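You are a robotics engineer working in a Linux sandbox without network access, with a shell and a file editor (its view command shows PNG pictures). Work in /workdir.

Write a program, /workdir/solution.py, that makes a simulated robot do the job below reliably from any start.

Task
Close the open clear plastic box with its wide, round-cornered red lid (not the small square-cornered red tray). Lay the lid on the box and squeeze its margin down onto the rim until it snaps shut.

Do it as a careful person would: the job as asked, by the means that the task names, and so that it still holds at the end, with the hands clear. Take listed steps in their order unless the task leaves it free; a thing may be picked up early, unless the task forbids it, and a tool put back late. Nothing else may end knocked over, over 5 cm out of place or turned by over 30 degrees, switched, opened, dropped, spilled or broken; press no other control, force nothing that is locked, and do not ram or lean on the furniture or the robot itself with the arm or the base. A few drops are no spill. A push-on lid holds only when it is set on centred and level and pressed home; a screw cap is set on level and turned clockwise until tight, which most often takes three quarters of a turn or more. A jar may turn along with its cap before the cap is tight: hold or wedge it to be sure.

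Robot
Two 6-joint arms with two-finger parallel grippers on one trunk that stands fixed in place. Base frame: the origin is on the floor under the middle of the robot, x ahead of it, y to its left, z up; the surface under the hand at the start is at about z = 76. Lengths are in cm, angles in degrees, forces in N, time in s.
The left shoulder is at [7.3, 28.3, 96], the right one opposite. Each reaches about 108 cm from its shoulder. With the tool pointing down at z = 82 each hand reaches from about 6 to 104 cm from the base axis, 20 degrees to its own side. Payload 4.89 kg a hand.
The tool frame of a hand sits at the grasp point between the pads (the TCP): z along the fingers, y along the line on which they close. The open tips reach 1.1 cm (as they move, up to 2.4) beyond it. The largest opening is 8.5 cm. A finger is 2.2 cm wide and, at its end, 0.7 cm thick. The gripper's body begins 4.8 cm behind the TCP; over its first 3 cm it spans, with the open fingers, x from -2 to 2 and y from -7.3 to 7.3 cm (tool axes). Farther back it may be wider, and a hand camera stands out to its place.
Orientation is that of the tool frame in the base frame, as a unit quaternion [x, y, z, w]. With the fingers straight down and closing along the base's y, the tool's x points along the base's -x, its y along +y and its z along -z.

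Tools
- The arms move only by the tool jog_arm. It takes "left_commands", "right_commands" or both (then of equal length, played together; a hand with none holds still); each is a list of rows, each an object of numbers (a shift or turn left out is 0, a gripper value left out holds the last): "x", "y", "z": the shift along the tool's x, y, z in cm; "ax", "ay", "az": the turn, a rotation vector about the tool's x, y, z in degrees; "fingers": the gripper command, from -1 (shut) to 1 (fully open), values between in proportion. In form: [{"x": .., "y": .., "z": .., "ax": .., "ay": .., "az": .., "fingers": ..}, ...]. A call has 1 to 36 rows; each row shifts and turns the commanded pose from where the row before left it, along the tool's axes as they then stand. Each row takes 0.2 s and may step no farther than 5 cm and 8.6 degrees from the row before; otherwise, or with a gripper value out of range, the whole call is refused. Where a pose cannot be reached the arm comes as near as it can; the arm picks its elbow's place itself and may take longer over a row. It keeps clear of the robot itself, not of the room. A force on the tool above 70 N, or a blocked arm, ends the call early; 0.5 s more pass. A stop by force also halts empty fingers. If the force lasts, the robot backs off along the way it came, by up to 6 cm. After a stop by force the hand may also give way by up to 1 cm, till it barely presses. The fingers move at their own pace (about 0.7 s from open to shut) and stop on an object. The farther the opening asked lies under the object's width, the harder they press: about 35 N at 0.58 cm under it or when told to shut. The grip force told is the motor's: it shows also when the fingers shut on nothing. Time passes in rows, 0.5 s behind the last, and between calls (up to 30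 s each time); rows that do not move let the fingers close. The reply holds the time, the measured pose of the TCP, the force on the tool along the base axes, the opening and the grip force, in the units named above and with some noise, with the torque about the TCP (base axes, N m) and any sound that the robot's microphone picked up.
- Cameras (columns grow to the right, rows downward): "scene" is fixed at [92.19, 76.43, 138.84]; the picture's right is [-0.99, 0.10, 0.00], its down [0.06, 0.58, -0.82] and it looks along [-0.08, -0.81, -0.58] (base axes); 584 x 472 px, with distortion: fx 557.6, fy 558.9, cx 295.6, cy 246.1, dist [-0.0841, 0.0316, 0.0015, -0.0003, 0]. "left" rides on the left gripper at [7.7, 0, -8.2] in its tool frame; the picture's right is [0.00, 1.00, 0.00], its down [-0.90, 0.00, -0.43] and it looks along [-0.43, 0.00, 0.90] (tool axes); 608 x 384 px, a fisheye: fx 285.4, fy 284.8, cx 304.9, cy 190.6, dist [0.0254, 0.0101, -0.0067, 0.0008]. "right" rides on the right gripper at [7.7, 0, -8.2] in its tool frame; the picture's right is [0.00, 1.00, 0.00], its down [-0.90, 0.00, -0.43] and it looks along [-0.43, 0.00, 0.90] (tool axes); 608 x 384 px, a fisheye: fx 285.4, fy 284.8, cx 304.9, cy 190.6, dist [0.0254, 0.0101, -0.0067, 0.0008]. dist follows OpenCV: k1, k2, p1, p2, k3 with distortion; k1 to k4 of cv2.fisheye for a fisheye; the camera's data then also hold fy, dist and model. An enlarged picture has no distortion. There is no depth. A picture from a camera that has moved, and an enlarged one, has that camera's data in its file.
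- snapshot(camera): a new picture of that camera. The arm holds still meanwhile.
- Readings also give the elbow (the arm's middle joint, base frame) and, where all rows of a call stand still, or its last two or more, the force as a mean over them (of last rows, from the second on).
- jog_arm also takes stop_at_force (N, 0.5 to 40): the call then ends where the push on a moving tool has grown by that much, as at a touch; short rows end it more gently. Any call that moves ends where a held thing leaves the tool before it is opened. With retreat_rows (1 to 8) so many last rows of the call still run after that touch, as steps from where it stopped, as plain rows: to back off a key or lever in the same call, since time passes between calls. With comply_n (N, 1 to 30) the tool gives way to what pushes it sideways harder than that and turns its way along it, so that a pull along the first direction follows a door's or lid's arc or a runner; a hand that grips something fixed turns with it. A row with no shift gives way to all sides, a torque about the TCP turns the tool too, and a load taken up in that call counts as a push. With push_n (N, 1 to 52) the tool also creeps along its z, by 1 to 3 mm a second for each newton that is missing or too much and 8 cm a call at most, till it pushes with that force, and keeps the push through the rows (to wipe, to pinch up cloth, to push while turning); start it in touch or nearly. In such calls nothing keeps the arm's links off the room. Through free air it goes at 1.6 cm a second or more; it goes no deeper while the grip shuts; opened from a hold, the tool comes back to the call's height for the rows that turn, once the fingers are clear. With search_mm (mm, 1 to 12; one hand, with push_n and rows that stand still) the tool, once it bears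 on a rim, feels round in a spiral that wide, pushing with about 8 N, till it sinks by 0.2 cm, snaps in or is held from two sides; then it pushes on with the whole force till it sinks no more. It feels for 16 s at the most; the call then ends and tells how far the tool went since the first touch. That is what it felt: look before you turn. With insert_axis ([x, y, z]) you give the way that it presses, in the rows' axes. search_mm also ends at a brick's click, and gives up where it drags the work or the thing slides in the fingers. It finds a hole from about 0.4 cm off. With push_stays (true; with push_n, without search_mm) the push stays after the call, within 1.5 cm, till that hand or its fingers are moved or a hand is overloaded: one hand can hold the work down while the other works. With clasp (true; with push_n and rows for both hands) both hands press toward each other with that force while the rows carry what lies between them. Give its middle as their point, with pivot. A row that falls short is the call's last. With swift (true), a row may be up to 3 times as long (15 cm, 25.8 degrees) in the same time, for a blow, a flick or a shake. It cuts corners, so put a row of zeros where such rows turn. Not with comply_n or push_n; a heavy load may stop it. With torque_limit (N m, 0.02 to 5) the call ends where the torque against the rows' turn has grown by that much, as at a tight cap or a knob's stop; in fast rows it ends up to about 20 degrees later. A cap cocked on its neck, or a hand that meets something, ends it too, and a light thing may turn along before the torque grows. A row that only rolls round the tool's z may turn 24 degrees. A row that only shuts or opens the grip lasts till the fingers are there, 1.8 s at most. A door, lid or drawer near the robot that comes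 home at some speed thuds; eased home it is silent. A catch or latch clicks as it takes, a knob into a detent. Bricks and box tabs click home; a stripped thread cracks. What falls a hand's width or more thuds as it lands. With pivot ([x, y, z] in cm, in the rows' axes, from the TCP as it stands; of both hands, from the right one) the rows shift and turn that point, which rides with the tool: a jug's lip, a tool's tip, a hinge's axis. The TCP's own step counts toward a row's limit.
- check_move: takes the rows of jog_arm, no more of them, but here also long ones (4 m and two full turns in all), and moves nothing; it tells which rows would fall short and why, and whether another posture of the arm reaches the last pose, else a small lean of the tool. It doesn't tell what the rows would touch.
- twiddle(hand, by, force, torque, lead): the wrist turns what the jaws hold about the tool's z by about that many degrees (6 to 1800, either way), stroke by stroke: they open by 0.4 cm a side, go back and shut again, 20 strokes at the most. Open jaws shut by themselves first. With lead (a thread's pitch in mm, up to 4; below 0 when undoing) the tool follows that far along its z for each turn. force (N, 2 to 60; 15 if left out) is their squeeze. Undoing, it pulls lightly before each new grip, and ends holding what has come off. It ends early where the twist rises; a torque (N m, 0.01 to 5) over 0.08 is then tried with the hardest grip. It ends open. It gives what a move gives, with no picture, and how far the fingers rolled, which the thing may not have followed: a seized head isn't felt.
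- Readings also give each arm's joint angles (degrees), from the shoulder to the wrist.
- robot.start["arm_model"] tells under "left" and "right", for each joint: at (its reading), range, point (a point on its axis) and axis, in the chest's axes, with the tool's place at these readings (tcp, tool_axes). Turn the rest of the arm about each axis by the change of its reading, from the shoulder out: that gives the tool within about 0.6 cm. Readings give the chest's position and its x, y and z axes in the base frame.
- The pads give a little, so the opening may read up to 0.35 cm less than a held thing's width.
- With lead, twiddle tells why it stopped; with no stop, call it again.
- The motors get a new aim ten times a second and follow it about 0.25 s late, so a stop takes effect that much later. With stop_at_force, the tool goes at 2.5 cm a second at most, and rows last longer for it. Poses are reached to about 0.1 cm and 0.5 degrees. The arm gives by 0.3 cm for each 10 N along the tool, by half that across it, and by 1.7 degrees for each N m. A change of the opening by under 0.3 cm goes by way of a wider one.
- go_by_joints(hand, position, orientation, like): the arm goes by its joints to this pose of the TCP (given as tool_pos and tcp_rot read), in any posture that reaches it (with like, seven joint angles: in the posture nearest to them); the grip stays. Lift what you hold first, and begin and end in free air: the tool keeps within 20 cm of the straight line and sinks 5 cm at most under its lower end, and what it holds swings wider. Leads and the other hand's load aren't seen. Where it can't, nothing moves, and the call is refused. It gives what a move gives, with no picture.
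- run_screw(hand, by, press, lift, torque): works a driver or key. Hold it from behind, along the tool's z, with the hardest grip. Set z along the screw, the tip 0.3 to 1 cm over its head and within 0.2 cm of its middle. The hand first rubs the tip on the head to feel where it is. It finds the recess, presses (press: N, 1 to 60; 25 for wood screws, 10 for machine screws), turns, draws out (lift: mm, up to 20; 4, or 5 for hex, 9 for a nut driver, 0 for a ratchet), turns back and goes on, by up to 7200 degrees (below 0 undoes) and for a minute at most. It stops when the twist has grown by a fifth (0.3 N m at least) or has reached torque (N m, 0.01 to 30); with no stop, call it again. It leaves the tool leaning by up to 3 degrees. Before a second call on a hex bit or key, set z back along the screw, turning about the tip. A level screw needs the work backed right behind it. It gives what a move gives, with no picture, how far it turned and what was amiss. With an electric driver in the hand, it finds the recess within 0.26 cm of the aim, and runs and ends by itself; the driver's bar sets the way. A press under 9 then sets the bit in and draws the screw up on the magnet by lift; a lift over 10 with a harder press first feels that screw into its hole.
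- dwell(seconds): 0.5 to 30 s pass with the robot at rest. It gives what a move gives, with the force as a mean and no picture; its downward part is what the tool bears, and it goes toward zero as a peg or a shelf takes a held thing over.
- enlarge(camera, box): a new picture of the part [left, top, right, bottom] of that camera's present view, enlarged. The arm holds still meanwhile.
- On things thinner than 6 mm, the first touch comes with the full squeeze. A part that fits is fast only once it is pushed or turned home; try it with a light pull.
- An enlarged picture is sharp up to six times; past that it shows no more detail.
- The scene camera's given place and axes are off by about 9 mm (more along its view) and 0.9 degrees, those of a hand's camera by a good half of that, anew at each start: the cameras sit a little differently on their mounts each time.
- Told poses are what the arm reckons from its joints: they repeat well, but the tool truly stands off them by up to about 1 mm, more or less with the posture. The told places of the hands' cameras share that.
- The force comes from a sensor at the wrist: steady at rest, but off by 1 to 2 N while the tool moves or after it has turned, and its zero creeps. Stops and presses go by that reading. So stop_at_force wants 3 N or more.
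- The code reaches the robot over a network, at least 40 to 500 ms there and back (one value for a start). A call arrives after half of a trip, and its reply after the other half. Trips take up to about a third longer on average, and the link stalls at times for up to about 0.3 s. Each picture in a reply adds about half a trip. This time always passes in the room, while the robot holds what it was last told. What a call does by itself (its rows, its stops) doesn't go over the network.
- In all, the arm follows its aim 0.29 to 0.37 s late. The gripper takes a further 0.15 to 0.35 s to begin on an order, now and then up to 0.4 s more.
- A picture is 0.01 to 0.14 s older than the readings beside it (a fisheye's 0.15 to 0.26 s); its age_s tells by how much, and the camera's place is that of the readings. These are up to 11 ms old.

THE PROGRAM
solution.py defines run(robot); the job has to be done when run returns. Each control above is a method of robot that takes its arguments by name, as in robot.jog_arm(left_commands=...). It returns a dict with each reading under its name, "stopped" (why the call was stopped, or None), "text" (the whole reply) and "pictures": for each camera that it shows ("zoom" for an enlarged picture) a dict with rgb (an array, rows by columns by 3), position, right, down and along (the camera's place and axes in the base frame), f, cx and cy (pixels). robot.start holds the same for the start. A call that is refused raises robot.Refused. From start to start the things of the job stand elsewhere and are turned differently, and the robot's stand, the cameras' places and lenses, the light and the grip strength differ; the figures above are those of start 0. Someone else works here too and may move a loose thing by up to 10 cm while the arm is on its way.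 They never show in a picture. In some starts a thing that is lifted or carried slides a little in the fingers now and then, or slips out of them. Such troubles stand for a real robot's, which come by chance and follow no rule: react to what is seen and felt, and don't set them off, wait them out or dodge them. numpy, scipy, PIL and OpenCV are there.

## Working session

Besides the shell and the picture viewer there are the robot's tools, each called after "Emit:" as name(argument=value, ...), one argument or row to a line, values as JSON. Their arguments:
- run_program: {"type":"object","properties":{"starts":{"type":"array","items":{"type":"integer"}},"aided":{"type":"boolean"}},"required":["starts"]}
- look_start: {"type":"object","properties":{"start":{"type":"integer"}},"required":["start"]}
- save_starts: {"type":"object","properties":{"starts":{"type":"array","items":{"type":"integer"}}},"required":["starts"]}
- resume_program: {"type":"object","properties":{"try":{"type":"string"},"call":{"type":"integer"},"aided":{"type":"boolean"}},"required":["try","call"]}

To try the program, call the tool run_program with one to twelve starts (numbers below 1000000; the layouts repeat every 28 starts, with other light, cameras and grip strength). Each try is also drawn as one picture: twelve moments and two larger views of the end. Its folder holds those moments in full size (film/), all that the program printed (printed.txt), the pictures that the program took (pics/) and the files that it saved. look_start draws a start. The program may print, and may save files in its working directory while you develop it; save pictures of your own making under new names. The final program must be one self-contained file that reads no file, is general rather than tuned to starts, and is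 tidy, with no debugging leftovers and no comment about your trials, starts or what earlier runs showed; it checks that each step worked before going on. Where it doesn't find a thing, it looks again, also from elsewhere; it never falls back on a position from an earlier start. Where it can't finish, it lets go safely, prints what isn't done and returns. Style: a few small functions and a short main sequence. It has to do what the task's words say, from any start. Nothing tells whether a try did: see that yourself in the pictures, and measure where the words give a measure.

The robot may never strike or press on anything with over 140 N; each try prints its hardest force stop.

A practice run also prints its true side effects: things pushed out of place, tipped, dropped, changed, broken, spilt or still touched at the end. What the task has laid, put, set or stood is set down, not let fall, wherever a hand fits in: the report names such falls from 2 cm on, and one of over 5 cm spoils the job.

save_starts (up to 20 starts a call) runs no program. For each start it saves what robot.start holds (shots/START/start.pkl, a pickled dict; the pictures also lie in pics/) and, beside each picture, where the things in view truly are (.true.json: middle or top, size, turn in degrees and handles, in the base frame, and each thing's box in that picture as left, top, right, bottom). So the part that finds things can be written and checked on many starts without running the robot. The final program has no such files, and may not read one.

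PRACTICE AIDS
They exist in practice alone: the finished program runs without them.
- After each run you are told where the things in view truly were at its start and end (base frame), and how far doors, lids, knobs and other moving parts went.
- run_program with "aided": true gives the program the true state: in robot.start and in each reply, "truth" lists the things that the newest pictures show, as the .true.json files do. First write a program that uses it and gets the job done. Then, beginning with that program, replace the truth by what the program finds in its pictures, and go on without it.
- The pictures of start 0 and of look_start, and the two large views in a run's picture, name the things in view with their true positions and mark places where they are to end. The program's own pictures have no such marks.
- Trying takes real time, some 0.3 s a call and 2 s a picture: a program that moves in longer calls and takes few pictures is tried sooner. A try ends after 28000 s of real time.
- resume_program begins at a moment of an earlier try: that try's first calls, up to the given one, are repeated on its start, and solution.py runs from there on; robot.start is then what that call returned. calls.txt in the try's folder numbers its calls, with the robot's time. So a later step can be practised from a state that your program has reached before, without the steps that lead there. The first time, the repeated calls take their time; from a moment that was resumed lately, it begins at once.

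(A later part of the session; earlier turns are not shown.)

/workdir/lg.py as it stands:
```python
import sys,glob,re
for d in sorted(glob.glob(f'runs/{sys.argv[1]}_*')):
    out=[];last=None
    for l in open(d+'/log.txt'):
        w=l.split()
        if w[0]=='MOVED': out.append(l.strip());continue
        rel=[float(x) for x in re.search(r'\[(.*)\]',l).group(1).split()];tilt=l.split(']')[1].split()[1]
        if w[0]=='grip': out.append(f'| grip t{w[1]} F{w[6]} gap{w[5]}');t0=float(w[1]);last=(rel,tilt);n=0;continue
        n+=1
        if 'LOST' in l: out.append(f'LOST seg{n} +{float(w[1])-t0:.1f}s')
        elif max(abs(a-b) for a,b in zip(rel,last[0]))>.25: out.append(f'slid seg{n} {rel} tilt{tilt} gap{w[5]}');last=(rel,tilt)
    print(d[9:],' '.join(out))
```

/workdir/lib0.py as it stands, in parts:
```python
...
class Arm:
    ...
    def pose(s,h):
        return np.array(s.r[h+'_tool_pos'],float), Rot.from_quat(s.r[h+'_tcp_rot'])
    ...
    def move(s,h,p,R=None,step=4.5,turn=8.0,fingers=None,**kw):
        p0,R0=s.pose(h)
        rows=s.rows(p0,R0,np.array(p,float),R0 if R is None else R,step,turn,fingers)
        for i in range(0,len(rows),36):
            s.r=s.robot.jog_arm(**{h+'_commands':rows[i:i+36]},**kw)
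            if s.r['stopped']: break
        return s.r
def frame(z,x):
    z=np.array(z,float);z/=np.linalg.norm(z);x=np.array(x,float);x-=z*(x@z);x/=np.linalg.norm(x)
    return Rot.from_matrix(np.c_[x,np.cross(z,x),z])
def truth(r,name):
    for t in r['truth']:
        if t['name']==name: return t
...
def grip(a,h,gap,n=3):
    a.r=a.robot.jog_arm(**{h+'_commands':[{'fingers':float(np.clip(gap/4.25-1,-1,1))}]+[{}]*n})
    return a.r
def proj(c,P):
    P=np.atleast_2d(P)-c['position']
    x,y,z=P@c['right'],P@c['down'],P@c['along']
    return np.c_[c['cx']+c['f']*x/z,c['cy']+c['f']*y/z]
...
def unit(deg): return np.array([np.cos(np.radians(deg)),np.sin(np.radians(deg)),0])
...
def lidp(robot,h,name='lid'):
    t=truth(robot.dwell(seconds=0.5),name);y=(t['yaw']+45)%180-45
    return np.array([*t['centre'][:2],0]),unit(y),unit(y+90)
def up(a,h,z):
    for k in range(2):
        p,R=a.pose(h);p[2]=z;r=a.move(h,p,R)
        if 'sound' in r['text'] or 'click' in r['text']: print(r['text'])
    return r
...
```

Emit:
run_program(
  starts=[3,5,9],
  aided=true,
)

```text
start 3: the program ran to its end; ended at 96 s after 50 calls; force stops 0; side effects: none; picture: runs/015_start3/film.png
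truly, at the start (base frame, cm): lidded plastic box middle [84.1, 6.2, 79.0], turned 51.0 degrees; brass hex nut middle [72.8, -40.3, 78.5], turned -133.0 degrees; M8 thread gauge middle [72.8, -40.3, 77.7], turned -133.0 degrees; flat digital scale tare button middle [82.7, -32.4, 77.9], slid to -0.0 (shut 0.0, open 0.2); M6 thread gauge middle [67.2, -45.9, 77.7], turned -136.0 degrees; lid middle [84.9, -11.3, 77.8], turned -135.0 degrees; thin hex bolt middle [59.6, -53.5, 77.8], turned -135.0 degrees; beech bolt stand middle [57.3, -55.9, 77.2], turned -135.0 degrees; flat digital scale middle [92.6, -34.6, 76.9], turned -135.0 degrees; thick hex bolt middle [54.9, -58.2, 78.2], turned -135.0 degrees; marker pen middle [65.8, -58.7, 76.9], turned -127.0 degrees; bench sponge middle [84.2, -51.6, 77.6]
truly, at the end (base frame, cm): lidded plastic box middle [84.1, 6.2, 79.0], turned 51.0 degrees; lid middle [81.1, -15.5, 77.8], turned -131.0 degrees; flat digital scale tare button middle [82.7, -32.4, 77.9], slid to -0.0 (shut 0.0, open 0.2); brass hex nut middle [72.8, -40.3, 78.5], turned -133.0 degrees; M8 thread gauge middle [72.8, -40.3, 77.7], turned -133.0 degrees; flat digital scale middle [92.6, -34.6, 76.9], turned -135.0 degrees; M6 thread gauge middle [67.2, -45.9, 77.7], turned -136.0 degrees; bench sponge middle [84.2, -51.6, 77.6]; thin hex bolt middle [59.6, -53.5, 77.8], turned -135.0 degrees; marker pen middle [65.8, -58.7, 76.9], turned -127.0 degrees; beech bolt stand middle [57.3, -55.9, 77.2], turned -135.0 degrees; thick hex bolt middle [54.9, -58.2, 78.2], turned -135.0 degrees; small orange block middle [119.1, -15.5, 83.3], turned -107.0 degrees; glass cleaner bottle middle [92.6, -61.5, 87.2], turned -120.0 degrees
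truly, parts that move: flat digital scale tare button slides from 0 (shut) to 2 (open) mm: -0 at the start, -0 to -0 on the way, -0 at the end; top tool pedestal drawer slides from 0 (shut) to 455 (open) mm: 0 at the start, 0 to 0 on the way, 0 at the end

start 5: the program ran to its end; ended at 75 s after 42 calls; force stops 0; side effects: none; picture: runs/015_start5/film.png
truly, at the start (base frame, cm): lidded plastic box middle [91.5, 19.4, 79.0], turned 166.0 degrees; lid middle [81.3, -7.8, 77.8], turned -135.0 degrees; brass hex nut middle [69.3, -36.8, 78.5], turned -133.0 degrees; M8 thread gauge middle [69.3, -36.8, 77.7], turned -133.0 degrees; flat digital scale tare button middle [79.1, -28.9, 77.9], slid to -0.0 (shut 0.0, open 0.2)
truly, at the end (base frame, cm): lidded plastic box middle [91.5, 19.4, 79.0], turned 166.0 degrees; lid middle [80.6, -8.4, 77.8], turned -137.0 degrees; flat digital scale tare button middle [79.1, -28.9, 77.9], slid to -0.0 (shut 0.0, open 0.2); flat digital scale middle [89.1, -31.1, 76.9], turned -135.0 degrees; brass hex nut middle [69.3, -36.8, 78.5], turned -133.0 degrees; M8 thread gauge middle [69.3, -36.8, 77.7], turned -133.0 degrees; M6 thread gauge middle [63.6, -42.4, 77.7], turned -136.0 degrees; bench sponge middle [80.6, -48.1, 77.6]; small orange block middle [115.5, -12.0, 83.3], turned -107.0 degrees; red reject tray middle [111.9, -0.4, 77.4], turned -135.0 degrees; thin hex bolt middle [56.1, -50.0, 77.8], turned -135.0 degrees
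truly, parts that move: flat digital scale tare button slides from 0 (shut) to 2 (open) mm: -0 at the start, -0 to -0 on the way, -0 at the end; top tool pedestal drawer slides from 0 (shut) to 455 (open) mm: 0 at the start, 0 to 0 on the way, 0 at the end

start 9: the program ran to its end; ended at 76 s after 45 calls; force stops 0; side effects: none; picture: runs/015_start9/film.png
truly, at the start (base frame, cm): lidded plastic box middle [99.1, -2.5, 79.0], turned 49.0 degrees; brass hex nut middle [69.3, -43.8, 78.5], turned -133.0 degrees; M8 thread gauge middle [69.3, -43.8, 77.7], turned -133.0 degrees; flat digital scale tare button middle [79.1, -36.0, 77.9], slid to -0.0 (shut 0.0, open 0.2); M6 thread gauge middle [63.6, -49.5, 77.7], turned -136.0 degrees; lid middle [81.3, -14.8, 77.8], turned -135.0 degrees; thin hex bolt middle [56.1, -57.0, 77.8], turned -135.0 degrees; beech bolt stand middle [53.8, -59.4, 77.2], turned -135.0 degrees; flat digital scale middle [89.1, -38.2, 76.9], turned -135.0 degrees; thick hex bolt middle [51.4, -61.7, 78.2], turned -135.0 degrees; bench sponge middle [80.6, -55.1, 77.6]; marker pen middle [62.2, -62.2, 76.9], turned -127.0 degrees
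truly, at the end (base frame, cm): lidded plastic box middle [99.1, -2.5, 79.0], turned 49.0 degrees; lid middle [60.0, -36.1, 77.8], turned -134.0 degrees; brass hex nut middle [69.3, -43.8, 78.5], turned -133.0 degrees; M6 thread gauge middle [63.6, -49.5, 77.7], turned -136.0 degrees; M8 thread gauge middle [69.3, -43.8, 77.7], turned -133.0 degrees; thin hex bolt middle [56.1, -57.0, 77.8], turned -135.0 degrees; flat digital scale tare button middle [79.1, -36.0, 77.9], slid to -0.0 (shut 0.0, open 0.2); beech bolt stand middle [53.8, -59.4, 77.2], turned -135.0 degrees; thick hex bolt middle [51.4, -61.7, 78.2], turned -135.0 degrees; marker pen middle [62.2, -62.2, 76.9], turned -127.0 degrees; bench sponge middle [80.6, -55.1, 77.6]; flat digital scale middle [89.1, -38.2, 76.9], turned -135.0 degrees; top tool pedestal drawer middle [58.2, -45.4, 50.3], slid to 0.0 (shut 0.0, open 45.5); glass cleaner bottle trigger middle [90.6, -62.4, 94.0], turned to -0.0 degrees (shut 0.0, open 20.0); glass cleaner bottle middle [89.1, -65.0, 87.2], turned -120.0 degrees; white lens cloth middle [68.0, -79.0, 76.1], its own corners [[64.2, -71.6, 76.1], [64.3, -71.7, 76.2], [76.0, -80.9, 76.2], [76.0, -80.8, 76.1]], 54% lying open
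truly, parts that move: flat digital scale tare button slides from 0 (shut) to 2 (open) mm: -0 at the start, -0 to -0 on the way, -0 at the end; top tool pedestal drawer slides from 0 (shut) to 455 (open) mm: 0 at the start, 0 to 0 on the way, 0 at the end; glass cleaner bottle trigger turns from 0 (shut) to 20 (open) degrees: -0 at the start, -0 to -0 on the way, -0 at the end
```

```bash
cd /workdir && python3 lg.py 015
```

```text
start3 | grip t11.9 F24.7 gap1.2 slid seg2 [-0.4, 7.6, 9.9] tilt0 gap0.0 LOST seg3 +4.3s | grip t30.5 F24.2 gap1.2 LOST seg3 +5.7s | grip t50.2 F24.8 gap1.2 slid seg2 [0.1, 7.7, 9.9] tilt0 gap0.0 LOST seg3 +4.4s | grip t69.1 F24.6 gap1.2 slid seg4 [-0.1, 7.8, 3.6] tilt5 gap1.2 slid seg9 [-0.1, 7.9, 2.9] tilt0 gap1.2
start5 | grip t10.6 F41.8 gap1.21 slid seg1 [0.1, 8.0, 4.9] tilt0 gap0.0 LOST seg2 +2.1s | grip t25.2 F42.1 gap1.21 LOST seg7 +13.5s | grip t51.1 F41.7 gap1.21
start9 | grip t11.7 F23.0 gap0.0 LOST seg1 +1.2s | grip t25.8 F33.3 gap1.19 LOST seg3 +5.3s | grip t43.8 F33.0 gap1.19 LOST seg4 +7.2s | grip t64.0 F32.5 gap1.19 LOST seg5 +10.2s
```

```bash
cd /workdir && cat lib0.py > solution.py; cat >> solution.py <<'EOF'
def run(robot):
    a=Arm(robot);h='right';f=open('log.txt','w')
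    def log(tag,name):
        t=truth(a.r,name);p,R=a.pose(h)
        print(tag,a.r['time'],'z',p[2],'gap',a.r[h+'_finger_gap'],np.round(R.inv().apply(t['centre']-p),1),t['yaw'],t['tilt'],'LOST' if a.r['stopped'] else '',file=f,flush=True)
    for k in range(3):
        c,u,v=lidp(robot,h)
        R=frame(-Z,-u);g=c-u*9.3+Z*78.45
        a.move(h,g+Z*7,R,fingers=1);a.move(h,g,R,step=1)
        for gap in [6,0]: grip(a,h,gap)
        log('grip','lid')
        a.move(h,g+Z*7,R,step=1.5);log('  up','lid')
        for i in range(4):
            if a.r[h+'_finger_gap']<4.5: break
            a.r=robot.dwell(seconds=3);log('  still','lid')
        for i in range(8):
            if a.r[h+'_finger_gap']<4.5: break
            a.move(h,g+Z*7-u*3*(i+1),R,step=1.5);log('  go','lid')
        else:
            a.move(h,g-u*24,R,step=1.5);grip(a,h,8.5)
        up(a,h,90)
    B='lidded plastic box'
    c,u,v=lidp(robot,h,B);R=frame(-Z,-u);g=c-v*4.2+Z*82.5
    a.move(h,g+Z*7,R,fingers=0);a.move(h,g,R,step=1);grip(a,h,0);log('grip',B)
    a.move(h,g+Z*7,R,step=1.5);log('  up',B)
    for i in range(12):
        a.move(h,g+Z*7-u*8*(i%2==0),R,step=1.5);log('  go',B)
        if a.r['stopped']: break
    a.move(h,g,R,step=1.5);grip(a,h,4);up(a,h,90)
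EOF
```

```text
(no output)
```

Emit:
run_program(
  starts=[3],
  aided=true,
)

```text
start 3: the program ran to its end; ended at 154 s after 73 calls; force stops 0; side effects: none; picture: runs/016_start3/film.png
truly, at the start (base frame, cm): lidded plastic box middle [84.1, 6.2, 79.0], turned 51.0 degrees; brass hex nut middle [72.8, -40.3, 78.5], turned -133.0 degrees; M8 thread gauge middle [72.8, -40.3, 77.7], turned -133.0 degrees; flat digital scale tare button middle [82.7, -32.4, 77.9], slid to -0.0 (shut 0.0, open 0.2); M6 thread gauge middle [67.2, -45.9, 77.7], turned -136.0 degrees; lid middle [84.9, -11.3, 77.8], turned -135.0 degrees; thin hex bolt middle [59.6, -53.5, 77.8], turned -135.0 degrees; beech bolt stand middle [57.3, -55.9, 77.2], turned -135.0 degrees; flat digital scale middle [92.6, -34.6, 76.9], turned -135.0 degrees; thick hex bolt middle [54.9, -58.2, 78.2], turned -135.0 degrees; marker pen middle [65.8, -58.7, 76.9], turned -127.0 degrees; bench sponge middle [84.2, -51.6, 77.6]
truly, at the end (base frame, cm): lidded plastic box middle [84.1, 6.2, 79.0], turned 51.0 degrees; red reject tray middle [115.4, -3.9, 77.4], turned -135.0 degrees; flat digital scale tare button middle [82.7, -32.4, 77.9], slid to -0.0 (shut 0.0, open 0.2); green pass tray middle [120.8, 1.5, 77.4], turned -135.0 degrees; small orange block middle [119.1, -15.5, 83.3], turned -107.0 degrees; flat digital scale middle [92.6, -34.6, 76.9], turned -135.0 degrees
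truly, parts that move: flat digital scale tare button slides from 0 (shut) to 2 (open) mm: -0 at the start, -0 to -0 on the way, -0 at the end; top tool pedestal drawer slides from 0 (shut) to 455 (open) mm: 0 at the start, 0 to 0 on the way, 0 at the end; middle tool pedestal drawer slides from 0 (shut) to 455 (open) mm: 0 at the start, 0 to 0 on the way, 0 at the end
```

```bash
cd /workdir && cat runs/016*/log.txt
```

```text
grip 10.6 z 78.5 gap 5.01 [-9.3  0.   0.8] -135.0 0 
  up 13.6 z 85.44 gap 0.0 [-9.5  0.1  7.7] -135.0 0 LOST
grip 26.8 z 78.48 gap 5.01 [-9.3  0.   0.7] -135.0 0 
  up 28.9 z 85.5 gap 5.01 [-9.3  0.   0.7] -135.0 1 
  still 32.8 z 85.47 gap 5.01 [-9.3  0.   0.7] -135.0 1 
  still 36.6 z 85.47 gap 5.01 [-9.3  0.   0.7] -135.0 1 
  still 40.5 z 85.48 gap 5.01 [-9.3  0.   0.7] -135.0 1 
  still 44.4 z 85.47 gap 5.01 [-9.3  0.   0.7] -135.0 1 
  go 45.9 z 85.43 gap 5.01 [-9.2 -0.1  0.7] -135.0 1 
  go 47.5 z 85.48 gap 5.01 [-9.2 -0.   0.7] -135.0 1 
  go 49.1 z 85.4 gap 5.01 [-9.3 -0.   0.6] -135.0 0 
  go 50.6 z 85.45 gap 5.01 [-9.3  0.   0.7] -135.0 1 
  go 52.2 z 85.44 gap 5.01 [-9.3 -0.   0.7] -135.0 1 
  go 53.8 z 85.44 gap 5.01 [-9.3 -0.   0.7] -135.0 0 
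  go 55.3 z 85.47 gap 5.01 [-9.3 -0.   0.7] -136.0 1 
  go 56.9 z 85.44 gap 5.01 [-9.3 -0.   0.7] -135.0 1 
grip 74.2 z 78.43 gap 5.01 [-9.3  0.1  0.6] -135.0 0 
  up 76.2 z 85.41 gap 5.01 [-9.4  0.   0.7] -135.0 0 
  still 80.1 z 85.41 gap 5.01 [-9.4  0.   0.7] -135.0 0 
  still 84.0 z 85.41 gap 5.01 [-9.4  0.   0.7] -135.0 0 
  still 87.9 z 85.41 gap 5.01 [-9.4  0.   0.7] -135.0 0 
  still 91.8 z 85.41 gap 5.01 [-9.4  0.   0.7] -135.0 0 
  go 93.4 z 85.49 gap 5.01 [-9.3 -0.   0.6] -135.0 1 
  go 95.3 z 85.43 gap 5.01 [-9.4 -0.   0.6] -135.0 0 
  go 96.7 z 85.4 gap 5.01 [-9.4  0.1  0.6] -135.0 0 
  go 98.2 z 85.47 gap 5.01 [-9.3  0.   0.6] -135.0 1 
  go 99.8 z 85.47 gap 5.01 [-9.3  0.1  0.6] -135.0 1 
  go 101.4 z 85.4 gap 5.01 [-9.4  0.   0.6] -135.0 0 
  go 103.1 z 85.45 gap 5.01 [-9.3  0.   0.6] -135.0 0 
  go 104.5 z 85.49 gap 5.01 [-9.3  0.   0.6] -135.0 1 
grip 121.8 z 87.0 gap 0.0 [-1.9  4.3  8. ] 51.0 0 
  up 123.1 z 87.18 gap 0.0 [-1.7  4.3  8.2] 51.0 0 
  go 125.1 z 89.57 gap 0.0 [-8.   4.2 10.6] 51.0 0 
  go 127.1 z 89.42 gap 0.0 [-2.6  4.1 10.4] 51.0 0 
  go 129.0 z 89.48 gap 0.0 [-8.   4.3 10.5] 51.0 0 
  go 131.2 z 89.52 gap 0.0 [-2.6  4.2 10.5] 51.0 0 
  go 133.0 z 89.46 gap 0.0 [-8.   4.2 10.5] 51.0 0 
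  go 135.1 z 89.46 gap 0.0 [-2.7  4.1 10.5] 51.0 0 
  go 136.9 z 89.45 gap 0.0 [-7.9  4.2 10.5] 51.0 0 
  go 139.0 z 89.44 gap 0.0 [-2.4  4.2 10.4] 51.0 0 
  go 140.9 z 89.59 gap 0.0 [-8.1  4.3 10.6] 51.0 0 
  go 142.9 z 89.43 gap 0.0 [-2.6  4.1 10.5] 51.0 0 
  go 144.9 z 89.52 gap 0.0 [-8.1  4.2 10.5] 51.0 0 
  go 146.9 z 89.47 gap 0.0 [-2.5  4.1 10.5] 51.0 0 
```

```bash
cd /workdir && cat lib0.py > solution.py; cat >> solution.py <<'EOF'
def run(robot):
    a=Arm(robot);h='right';f=open('log.txt','w')
    def log(tag,name):
        t=truth(a.r,name);p,R=a.pose(h)
        print(tag,a.r['time'],'z',p[2],'gap',a.r[h+'_finger_gap'],a.r[h+'_gripper_force'],np.round(R.inv().apply(t['centre']-p),1),t['yaw'],t['tilt'],'LOST' if a.r['stopped'] else '',file=f,flush=True)
    for cmd in [0,4.7,4.85]:
        c,u,v=lidp(robot,h)
        R=frame(-Z,-u);g=c-u*9.3+Z*78.45
        a.move(h,g+Z*7,R,fingers=1);a.move(h,g,R,step=1)
        for gap in [6,cmd]: grip(a,h,gap)
        log('grip','lid')
        for P in [Z*7,Z*7-u*20,Z*7,Z*7-u*20,Z*7,Z*1,Z*10,Z*1]:
            a.move(h,g+P,R,step=4.5)
            if a.r[h+'_finger_gap']<4.5: break
        log('  end','lid')
        if a.r[h+'_finger_gap']>4.5:
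            a.move(h,g,R,step=1.5);grip(a,h,8.5)
        up(a,h,90)
EOF
```

```text
(no output)
```

Emit:
run_program(
  starts=[7],
  aided=true,
)

```text
start 7: the program ran to its end; ended at 89 s after 51 calls; force stops 0; side effects: none; picture: runs/017_start7/film.png
truly, at the start (base frame, cm): lidded plastic box middle [102.7, 27.5, 79.0], turned -76.0 degrees; lid middle [81.3, -7.8, 77.8], turned -135.0 degrees; brass hex nut middle [69.3, -36.8, 78.5], turned -133.0 degrees; flat digital scale tare button middle [79.1, -28.9, 77.9], slid to -0.0 (shut 0.0, open 0.2); M8 thread gauge middle [69.3, -36.8, 77.7], turned -133.0 degrees
truly, at the end (base frame, cm): lidded plastic box middle [102.7, 27.5, 79.0], turned -76.0 degrees; lid middle [81.6, -7.9, 77.8], turned -135.0 degrees; flat digital scale tare button middle [79.1, -28.9, 77.9], slid to -0.0 (shut 0.0, open 0.2); flat digital scale middle [89.1, -31.1, 76.9], turned -135.0 degrees; brass hex nut middle [69.3, -36.8, 78.5], turned -133.0 degrees; M8 thread gauge middle [69.3, -36.8, 77.7], turned -133.0 degrees; M6 thread gauge middle [63.6, -42.4, 77.7], turned -136.0 degrees; bench sponge middle [80.6, -48.1, 77.6]; small orange block middle [115.5, -12.0, 83.3], turned -107.0 degrees; red reject tray middle [111.9, -0.4, 77.4], turned -135.0 degrees; glass cleaner bottle trigger middle [90.6, -55.3, 94.0], turned to -0.0 degrees (shut 0.0, open 20.0); marker pen middle [62.2, -55.1, 76.9], turned -127.0 degrees
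truly, parts that move: flat digital scale tare button slides from 0 (shut) to 2 (open) mm: -0 at the start, -0 to -0 on the way, -0 at the end; glass cleaner bottle trigger turns from 0 (shut) to 20 (open) degrees: -0 at the start, -0 to -0 on the way, -0 at the end; top tool pedestal drawer slides from 0 (shut) to 455 (open) mm: 0 at the start, 0 to 0 on the way, 0 at the end
```

```bash
cd /workdir && cat runs/017*/log.txt
```

```text
grip 10.2 z 78.48 gap 5.0 41.2 [-9.3 -0.1  0.7] -135.0 0 
  end 23.2 z 79.54 gap 5.0 41.7 [-9.4 -0.   0.7] -135.0 0 
grip 38.5 z 78.47 gap 5.0 11.8 [-9.4 -0.1  0.7] -135.0 0 
  end 53.1 z 79.48 gap 5.0 12.0 [-9.4 -0.   0.7] -135.0 0 
grip 68.0 z 78.43 gap 5.0 5.4 [-9.3  0.   0.6] -135.0 0 
  end 83.2 z 79.48 gap 5.0 5.7 [-9.4 -0.   1.1] -135.0 4 
```

```bash
cd /workdir && cat lib0.py > solution.py; cat >> solution.py <<'EOF'
def run(robot):
    a=Arm(robot);h='left';f=open('log.txt','w')
    last=[None]
    def log(tag,name):
        t=truth(a.r,name);p,R=a.pose(h);rel=R.inv().apply(t['centre']-p)
        if tag=='grip' or np.abs(rel-last[0]).max()>.2:
            print(tag,a.r['time'],'z',p[2],'gap',a.r[h+'_finger_gap'],np.round(rel,1),t['yaw'],t['tilt'],'LOST' if a.r['stopped'] else '',file=f,flush=True);last[0]=rel
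    B='lidded plastic box'
    for k in range(4):
        c,u,v=lidp(robot,h,B);R=frame(-Z,-u);g=c+v*4.2+Z*82.9
        a.move(h,g+Z*7,R,fingers=0);a.move(h,g,R,step=1);grip(a,h,0);log('grip',B)
        a.move(h,g+Z*4,R,step=1.5);log('  up',B)
        for i in range(8):
            a.move(h,g+Z*4+unit(0)*6*(i%2==0),R,step=1.5);log('  go',B)
            if a.r['stopped']: break
        else: a.move(h,g,R,step=.5,stop_at_force=3);grip(a,h,4)
        up(a,h,90)
EOF
```

```text
(no output)
```

Emit:
run_program(
  starts=[3,4],
  aided=true,
)

```text
start 3: the program ran to its end; ended at 121 s after 74 calls; force stops 0; side effects: lot box tipped; lot box on the floor; lot box was pushed out of place; lot box was dropped, not set down; picture: runs/018_start3/film.png
truly, at the start (base frame, cm): lidded plastic box middle [84.1, 6.2, 79.0], turned 51.0 degrees; brass hex nut middle [72.8, -40.3, 78.5], turned -133.0 degrees; M8 thread gauge middle [72.8, -40.3, 77.7], turned -133.0 degrees; flat digital scale tare button middle [82.7, -32.4, 77.9], slid to -0.0 (shut 0.0, open 0.2); M6 thread gauge middle [67.2, -45.9, 77.7], turned -136.0 degrees; lid middle [84.9, -11.3, 77.8], turned -135.0 degrees; thin hex bolt middle [59.6, -53.5, 77.8], turned -135.0 degrees; beech bolt stand middle [57.3, -55.9, 77.2], turned -135.0 degrees; flat digital scale middle [92.6, -34.6, 76.9], turned -135.0 degrees; thick hex bolt middle [54.9, -58.2, 78.2], turned -135.0 degrees; marker pen middle [65.8, -58.7, 76.9], turned -127.0 degrees; bench sponge middle [84.2, -51.6, 77.6]
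truly, at the end (base frame, cm): lidded plastic box middle [-20.8, -36.0, 3.0], turned -95.0 degrees; brass hex nut middle [72.8, -40.3, 78.5], turned -133.0 degrees; M8 thread gauge middle [72.8, -40.3, 77.7], turned -133.0 degrees; flat digital scale tare button middle [82.7, -32.4, 77.9], slid to -0.0 (shut 0.0, open 0.2); M6 thread gauge middle [67.2, -45.9, 77.7], turned -136.0 degrees; lid middle [84.9, -11.3, 77.8], turned -135.0 degrees; thin hex bolt middle [59.6, -53.5, 77.8], turned -135.0 degrees; beech bolt stand middle [57.3, -55.9, 77.2], turned -135.0 degrees; flat digital scale middle [92.6, -34.6, 76.9], turned -135.0 degrees; thick hex bolt middle [54.9, -58.2, 78.2], turned -135.0 degrees; marker pen middle [65.8, -58.7, 76.9], turned -127.0 degrees; bench sponge middle [84.2, -51.6, 77.6]
truly, parts that move: flat digital scale tare button slides from 0 (shut) to 2 (open) mm: -0 at the start, -0 to -0 on the way, -0 at the end

start 4: the program ran to its end; ended at 113 s after 68 calls; force stops 0; side effects: none; picture: runs/018_start4/film.png
truly, at the start (base frame, cm): lidded plastic box middle [87.9, 15.6, 79.0], turned -168.0 degrees; brass hex nut middle [69.3, -36.8, 78.5], turned -133.0 degrees; M8 thread gauge middle [69.3, -36.8, 77.7], turned -133.0 degrees; flat digital scale tare button middle [79.1, -28.9, 77.9], slid to -0.0 (shut 0.0, open 0.2); M6 thread gauge middle [63.6, -42.4, 77.7], turned -136.0 degrees; flat digital scale middle [89.1, -31.1, 76.9], turned -135.0 degrees; bench sponge middle [80.6, -48.1, 77.6]; thin hex bolt middle [56.1, -50.0, 77.8], turned -135.0 degrees; lid middle [81.3, -7.8, 77.8], turned -135.0 degrees; marker pen middle [62.2, -55.2, 76.9], turned -127.0 degrees; beech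 bolt stand middle [53.7, -52.3, 77.2], turned -135.0 degrees; thick hex bolt middle [51.4, -54.7, 78.2], turned -135.0 degrees; glass cleaner bottle middle [89.1, -58.0, 87.2], turned -120.0 degrees
truly, at the end (base frame, cm): lidded plastic box middle [87.0, 19.3, 79.0], turned -167.0 degrees; brass hex nut middle [69.3, -36.8, 78.5], turned -133.0 degrees; M8 thread gauge middle [69.3, -36.8, 77.7], turned -133.0 degrees; flat digital scale tare button middle [79.1, -28.9, 77.9], slid to -0.0 (shut 0.0, open 0.2); M6 thread gauge middle [63.6, -42.4, 77.7], turned -136.0 degrees; lid middle [81.3, -7.8, 77.8], turned -135.0 degrees; flat digital scale middle [89.1, -31.1, 76.9], turned -135.0 degrees; bench sponge middle [80.6, -48.1, 77.6]; thin hex bolt middle [56.1, -50.0, 77.8], turned -135.0 degrees; red reject tray middle [111.9, -0.4, 77.4], turned -135.0 degrees; green pass tray middle [117.3, 5.0, 77.4], turned -135.0 degrees; marker pen middle [62.2, -55.2, 76.9], turned -127.0 degrees; beech bolt stand middle [53.7, -52.3, 77.2], turned -135.0 degrees; thick hex bolt middle [51.4, -54.7, 78.2], turned -135.0 degrees; glass cleaner bottle middle [89.1, -58.0, 87.2], turned -120.0 degrees; small orange block middle [115.5, -12.0, 83.3], turned -107.0 degrees
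truly, parts that move: flat digital scale tare button slides from 0 (shut) to 2 (open) mm: -0 at the start, -0 to -0 on the way, -0 at the end
```

```bash
cd /workdir && cat runs/018*/log.txt
```

```text
grip 8.8 z 83.0 gap 0.81 [ 0.2 -4.1  4. ] 51.0 0 
  up 10.4 z 86.87 gap 0.92 [ 0.1 -1.7  6.3] 51.0 36 
grip 40.0 z 83.02 gap 0.81 [ 0.  -4.1  4. ] 51.0 0 
  up 41.6 z 86.81 gap 0.92 [ 0.1 -1.9  6.2] 51.0 35 
  go 47.6 z 86.98 gap 0.92 [ 0.3 -1.4  6.3] 51.0 40 
  go 53.1 z 86.75 gap 0.87 [ 0.3 -1.8  6.2] 51.0 35 
grip 73.4 z 89.89 gap 0.0 [31.  29.9 86.8] -95.0 180 
grip 101.4 z 89.98 gap 0.0 [31.  29.9 86.9] -95.0 180 
grip 7.8 z 83.02 gap 0.79 [ 0.1 -4.1  4. ] -168.0 0 
  up 9.2 z 86.81 gap 0.73 [ 0.1 -3.8  4.4] -168.0 6 
grip 36.4 z 82.98 gap 0.79 [ 0.  -4.   3.9] -168.0 1 
  up 37.7 z 86.85 gap 0.73 [-0.  -3.9  4.3] -168.0 6 
grip 64.8 z 82.93 gap 0.79 [ 0.  -4.   3.9] -168.0 0 
  up 66.2 z 86.82 gap 0.73 [ 0.1 -3.9  4.3] -168.0 6 
  go 76.2 z 86.95 gap 0.73 [ 0.  -3.8  3.8] -168.0 7 
grip 93.7 z 83.0 gap 0.79 [ 0.1 -4.1  4. ] -168.0 0 
  up 95.0 z 86.86 gap 0.92 [ 0.1 -1.7  6.2] -168.0 37 
  go 98.3 z 86.93 gap 0.89 [ 0.1 -2.   6.1] -168.0 32 
```

Emit:
save_starts(
  starts=[28,29,30,31,32,33,34,35,36,37,38,39,40,41,42,43,44,45,46,47],
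)

```text
shots/28: start.pkl, pics/000_scene.true.json, pics/000_right.true.json, pics/000_left.true.json
shots/29: start.pkl, pics/000_scene.true.json, pics/000_right.true.json, pics/000_left.true.json
shots/30: start.pkl, pics/000_scene.true.json, pics/000_right.true.json, pics/000_left.true.json
shots/31: start.pkl, pics/000_scene.true.json, pics/000_right.true.json, pics/000_left.true.json
shots/32: start.pkl, pics/000_scene.true.json, pics/000_right.true.json, pics/000_left.true.json
shots/33: start.pkl, pics/000_scene.true.json, pics/000_right.true.json, pics/000_left.true.json
shots/34: start.pkl, pics/000_scene.true.json, pics/000_right.true.json, pics/000_left.true.json
shots/35: start.pkl, pics/000_scene.true.json, pics/000_right.true.json, pics/000_left.true.json
shots/36: start.pkl, pics/000_scene.true.json, pics/000_right.true.json, pics/000_left.true.json
shots/37: start.pkl, pics/000_scene.true.json, pics/000_right.true.json, pics/000_left.true.json
shots/38: start.pkl, pics/000_scene.true.json, pics/000_right.true.json, pics/000_left.true.json
shots/39: start.pkl, pics/000_scene.true.json, pics/000_right.true.json, pics/000_left.true.json
shots/40: start.pkl, pics/000_scene.true.json, pics/000_right.true.json, pics/000_left.true.json
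shots/41: start.pkl, pics/000_scene.true.json, pics/000_right.true.json, pics/000_left.true.json
shots/42: start.pkl, pics/000_scene.true.json, pics/000_right.true.json, pics/000_left.true.json
shots/43: start.pkl, pics/000_scene.true.json, pics/000_right.true.json, pics/000_left.true.json
shots/44: start.pkl, pics/000_scene.true.json, pics/000_right.true.json, pics/000_left.true.json
shots/45: start.pkl, pics/000_scene.true.json, pics/000_right.true.json, pics/000_left.true.json
shots/46: start.pkl, pics/000_scene.true.json, pics/000_right.true.json, pics/000_left.true.json
shots/47: start.pkl, pics/000_scene.true.json, pics/000_right.true.json, pics/000_left.true.json
```

Emit:
save_starts(
  starts=[48,49,50,51,52,53,54,55,82,110,65,71],
)

```text
shots/48: start.pkl, pics/000_scene.true.json, pics/000_right.true.json, pics/000_left.true.json
shots/49: start.pkl, pics/000_scene.true.json, pics/000_right.true.json, pics/000_left.true.json
shots/50: start.pkl, pics/000_scene.true.json, pics/000_right.true.json, pics/000_left.true.json
shots/51: start.pkl, pics/000_scene.true.json, pics/000_right.true.json, pics/000_left.true.json
shots/52: start.pkl, pics/000_scene.true.json, pics/000_right.true.json, pics/000_left.true.json
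shots/53: start.pkl, pics/000_scene.true.json, pics/000_right.true.json, pics/000_left.true.json
shots/54: start.pkl, pics/000_scene.true.json, pics/000_right.true.json, pics/000_left.true.json
shots/55: start.pkl, pics/000_scene.true.json, pics/000_right.true.json, pics/000_left.true.json
shots/82: start.pkl, pics/000_scene.true.json, pics/000_right.true.json, pics/000_left.true.json
shots/110: start.pkl, pics/000_scene.true.json, pics/000_right.true.json, pics/000_left.true.json
shots/65: start.pkl, pics/000_scene.true.json, pics/000_right.true.json, pics/000_left.true.json
shots/71: start.pkl, pics/000_scene.true.json, pics/000_right.true.json, pics/000_left.true.json
```

```bash
cd /workdir
cat > vis.py <<'EOF'
import cv2, numpy as np
DESK=76.0; RIM_Z=81.9
def axes(cam): return np.array([cam['right'],cam['down'],cam['along']])
def project(cam, points):
    local=(points-cam['position'])@axes(cam).T
    xy=local[...,:2]/np.maximum(local[...,2:],1e-3)
    r=np.maximum(np.linalg.norm(xy,axis=-1,keepdims=True),1e-9)
    k=cam.get('dist')
    if cam.get('model')=='fisheye':
        t=np.arctan(r); xy=xy/r*t*np.polyval([*k[::-1],1],t*t)
    elif k is not None:
        xy=xy*np.polyval([k[1],k[0],1],np.minimum(r*r,1))
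    return xy*[cam['f'],cam.get('fy',cam['f'])]+[cam['cx'],cam['cy']]
def outline(a,b,r,n):
    """points and outward normals, evenly spaced"""
    t=np.radians(np.concatenate([np.linspace(q,q+90,16) for q in (0,90,180,270)]))
    c=np.repeat([[1,1],[-1,1],[-1,-1],[1,-1]],16,0)*[a-r,b-r]
    p=np.vstack([[a,0],c+r*np.c_[np.cos(t),np.sin(t)],[a,0]]);t=np.r_[0,t,2*np.pi]
    s=np.r_[0,np.cumsum(np.linalg.norm(np.diff(p,axis=0),axis=1))];at=np.arange(n)*s[-1]/n
    return np.c_[np.interp(at,s,p[:,0]),np.interp(at,s,p[:,1])],np.interp(at,s,t)
CELL=0.25
XS=np.arange(35,130,CELL);YS=np.arange(-75,75,CELL)
def rim_map(cam,sig=0.6,L=7,kk=1.0,chroma=1.0):
    grid=np.stack([*np.meshgrid(XS,YS),np.full((len(YS),len(XS)),RIM_Z)],-1)
    uv=project(cam,grid).astype(np.float32)
    img=np.log(cam['rgb'].astype(np.float32)+20)
    top=cv2.remap(cv2.GaussianBlur(img,(0,0),sig),uv,None,cv2.INTER_LINEAR)
    seen=cv2.erode((top[...,0]>2.9).astype(np.uint8),np.ones((5,5)))>0
    top=top.mean(2)
    gx,gy=cv2.Sobel(top,-1,1,0)*seen,cv2.Sobel(top,-1,0,1)*seen
    mag=np.hypot(gx,gy);noise=np.median(mag[seen])
    den=cv2.GaussianBlur(mag,(0,0),1)+kk*2*noise
    gx,gy=gx/den,gy/den
    E=[]
    for t in np.radians(np.arange(0,180,5)):
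        X,Y=np.meshgrid(np.arange(-L,L+1),np.arange(-L,L+1))
        k=np.exp(-(X*np.cos(t)+Y*np.sin(t))**2/.6-(X*X+Y*Y)/(L*L*.6)).astype(np.float32)
        e=np.abs(cv2.filter2D(gx*np.float32(np.cos(t))+gy*np.float32(np.sin(t)),-1,k/k.sum()))
        E.append(cv2.GaussianBlur(e,(0,0),0.8))
    E=np.array(E);E=np.minimum(E-np.roll(E,18,0),CAP)
    pts,nor=outline(7.9,4.3,2.1,24)
    S=np.zeros_like(E)
    for i in range(36):
        c,s=np.cos(np.radians(5*i)),np.sin(np.radians(5*i))
        for (x,y),t in zip(pts,nor):
            dx,dy=round((c*x-s*y)/CELL),round((s*x+c*y)/CELL)
            S[i]+=np.roll(E[(i+round(np.degrees(t)/5))%36],(-dy,-dx),(0,1))
    return S/len(pts)/CAP
CAP=0.2
def peaks(S,n=4):
    best=S.max(0);arg=S.argmax(0);out=[]
    for _ in range(n):
        j,i=np.unravel_index(best.argmax(),best.shape)
        out.append((best[j,i],XS[i],YS[j],5*arg[j,i]));cv2.circle(best,(int(i),int(j)),int(5/CELL),-1,-1)
    return out
EOF
cat > t1.py <<'EOF'
import pickle,json,glob,time,sys
from vis import *
def tr(s,name='lidded plastic box'):
    for c in ['scene','left','right']:
        for t in json.load(open(f'shots/{s}/pics/000_{c}.true.json'))['things']:
            if t['name']==name: return t
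if __name__=='__main__':
  t0=time.time()
  for s in sorted(int(x[6:]) for x in glob.glob('shots/*')):
    d=pickle.load(open(f'shots/{s}/start.pkl','rb'));t=tr(s)
    P=peaks(rim_map(d['pictures']['scene']))
    e=[np.hypot(p[1]-t['centre'][0],p[2]-t['centre'][1]) for p in P];k=int(np.argmin(e))
    print(f"{s}:r{k} e{e[k]:.1f} y{(P[k][3]-t['yaw']+90)%180-90:.0f} {P[k][0]:.2f}/{max(p[0] for i,p in enumerate(P) if i!=k):.2f}",end=' | ')
  print(time.time()-t0)
EOF
python3 t1.py
```

```text
0:r2 e22.8 y87 0.85/0.97 | 1:r0 e2.0 y4 1.00/0.96 | 2:r0 e0.3 y-2 0.99/0.96 | 3:r0 e0.9 y-1 1.00/0.96 | 4:r1 e1.1 y-2 0.92/0.98 | 5:r0 e2.1 y-6 0.88/0.70 | 6:r1 e2.7 y-1 0.96/1.00 | 7:r0 e1.3 y1 1.00/0.97 | 8:r0 e1.1 y-3 1.00/0.92 | 9:r1 e0.8 y1 1.00/1.00 | 10:r1 e0.3 y-3 1.00/1.00 | 11:r1 e2.4 y-2 0.99/1.00 | 12:r1 e0.9 y-1 1.00/1.00 | 13:r0 e1.6 y-4 0.99/0.95 | 14:r0 e0.7 y-3 1.00/1.00 | 15:r1 e0.1 y-5 0.91/0.97 | 16:r1 e1.4 y-1 0.98/1.00 | 17:r1 e1.1 y-5 0.91/1.00 | 18:r0 e0.7 y-1 1.00/0.98 | 19:r1 e1.1 y2 1.00/1.00 | 20:r0 e0.4 y3 1.00/0.98 | 21:r0 e1.9 y0 1.00/1.00 | 22:r0 e1.7 y0 1.00/0.99 | 23:r0 e1.2 y0 1.00/0.98 | 24:r0 e3.2 y-1 0.95/0.74 | 25:r1 e1.3 y-1 1.00/1.00 | 26:r1 e1.0 y-4 1.00/1.00 | 27:r0 e1.0 y-1 1.00/0.93 | 28:r0 e2.4 y2 1.00/0.90 | 29:r1 e2.4 y-1 0.79/1.00 | 30:r1 e1.0 y-2 1.00/1.00 | 31:r0 e1.5 y4 1.00/0.98 | 32:r1 e1.4 y-2 1.00/1.00 | 33:r0 e1.0 y-1 1.00/0.95 | 34:r1 e1.9 y-1 0.96/1.00 | 35:r0 e0.9 y1 1.00/0.96 | 36:r0 e1.4 y2 0.98/0.98 | 37:r1 e1.4 y1 1.00/1.00 | 38:r0 e1.9 y-3 1.00/1.00 | 39:r2 e21.7 y13 0.86/1.00 | 40:r0 e1.4 y-1 1.00/0.94 | 41:r0 e2.7 y1 1.00/0.96 | 42:r1 e2.5 y2 0.93/1.00 | 43:r0 e0.7 y4 1.00/0.99 | 44:r1 e1.0 y-1 1.00/1.00 | 45:r1 e1.6 y-5 0.96/1.00 | 46:r1 e1.0 y4 0.98/1.00 | 47:r0 e0.4 y2 1.00/0.99 | 48:r0 e1.4 y-2 1.00/0.99 | 49:r3 e1.5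 y0 0.61/1.00 | 50:r1 e1.3 y-5 1.00/1.00 | 51:r0 e2.1 y0 1.00/0.95 | 52:r0 e0.8 y-6 1.00/0.95 | 53:r2 e1.1 y-1 0.84/0.96 | 54:r1 e3.0 y1 0.82/1.00 | 55:r0 e0.5 y-1 1.00/0.98 | 65:r0 e1.2 y2 0.98/0.97 | 71:r1 e1.7 y-1 1.00/1.00 | 82:r1 e1.7 y-4 1.00/1.00 | 110:r1 e2.4 y1 0.94/0.99 | 50.84754395484924
```

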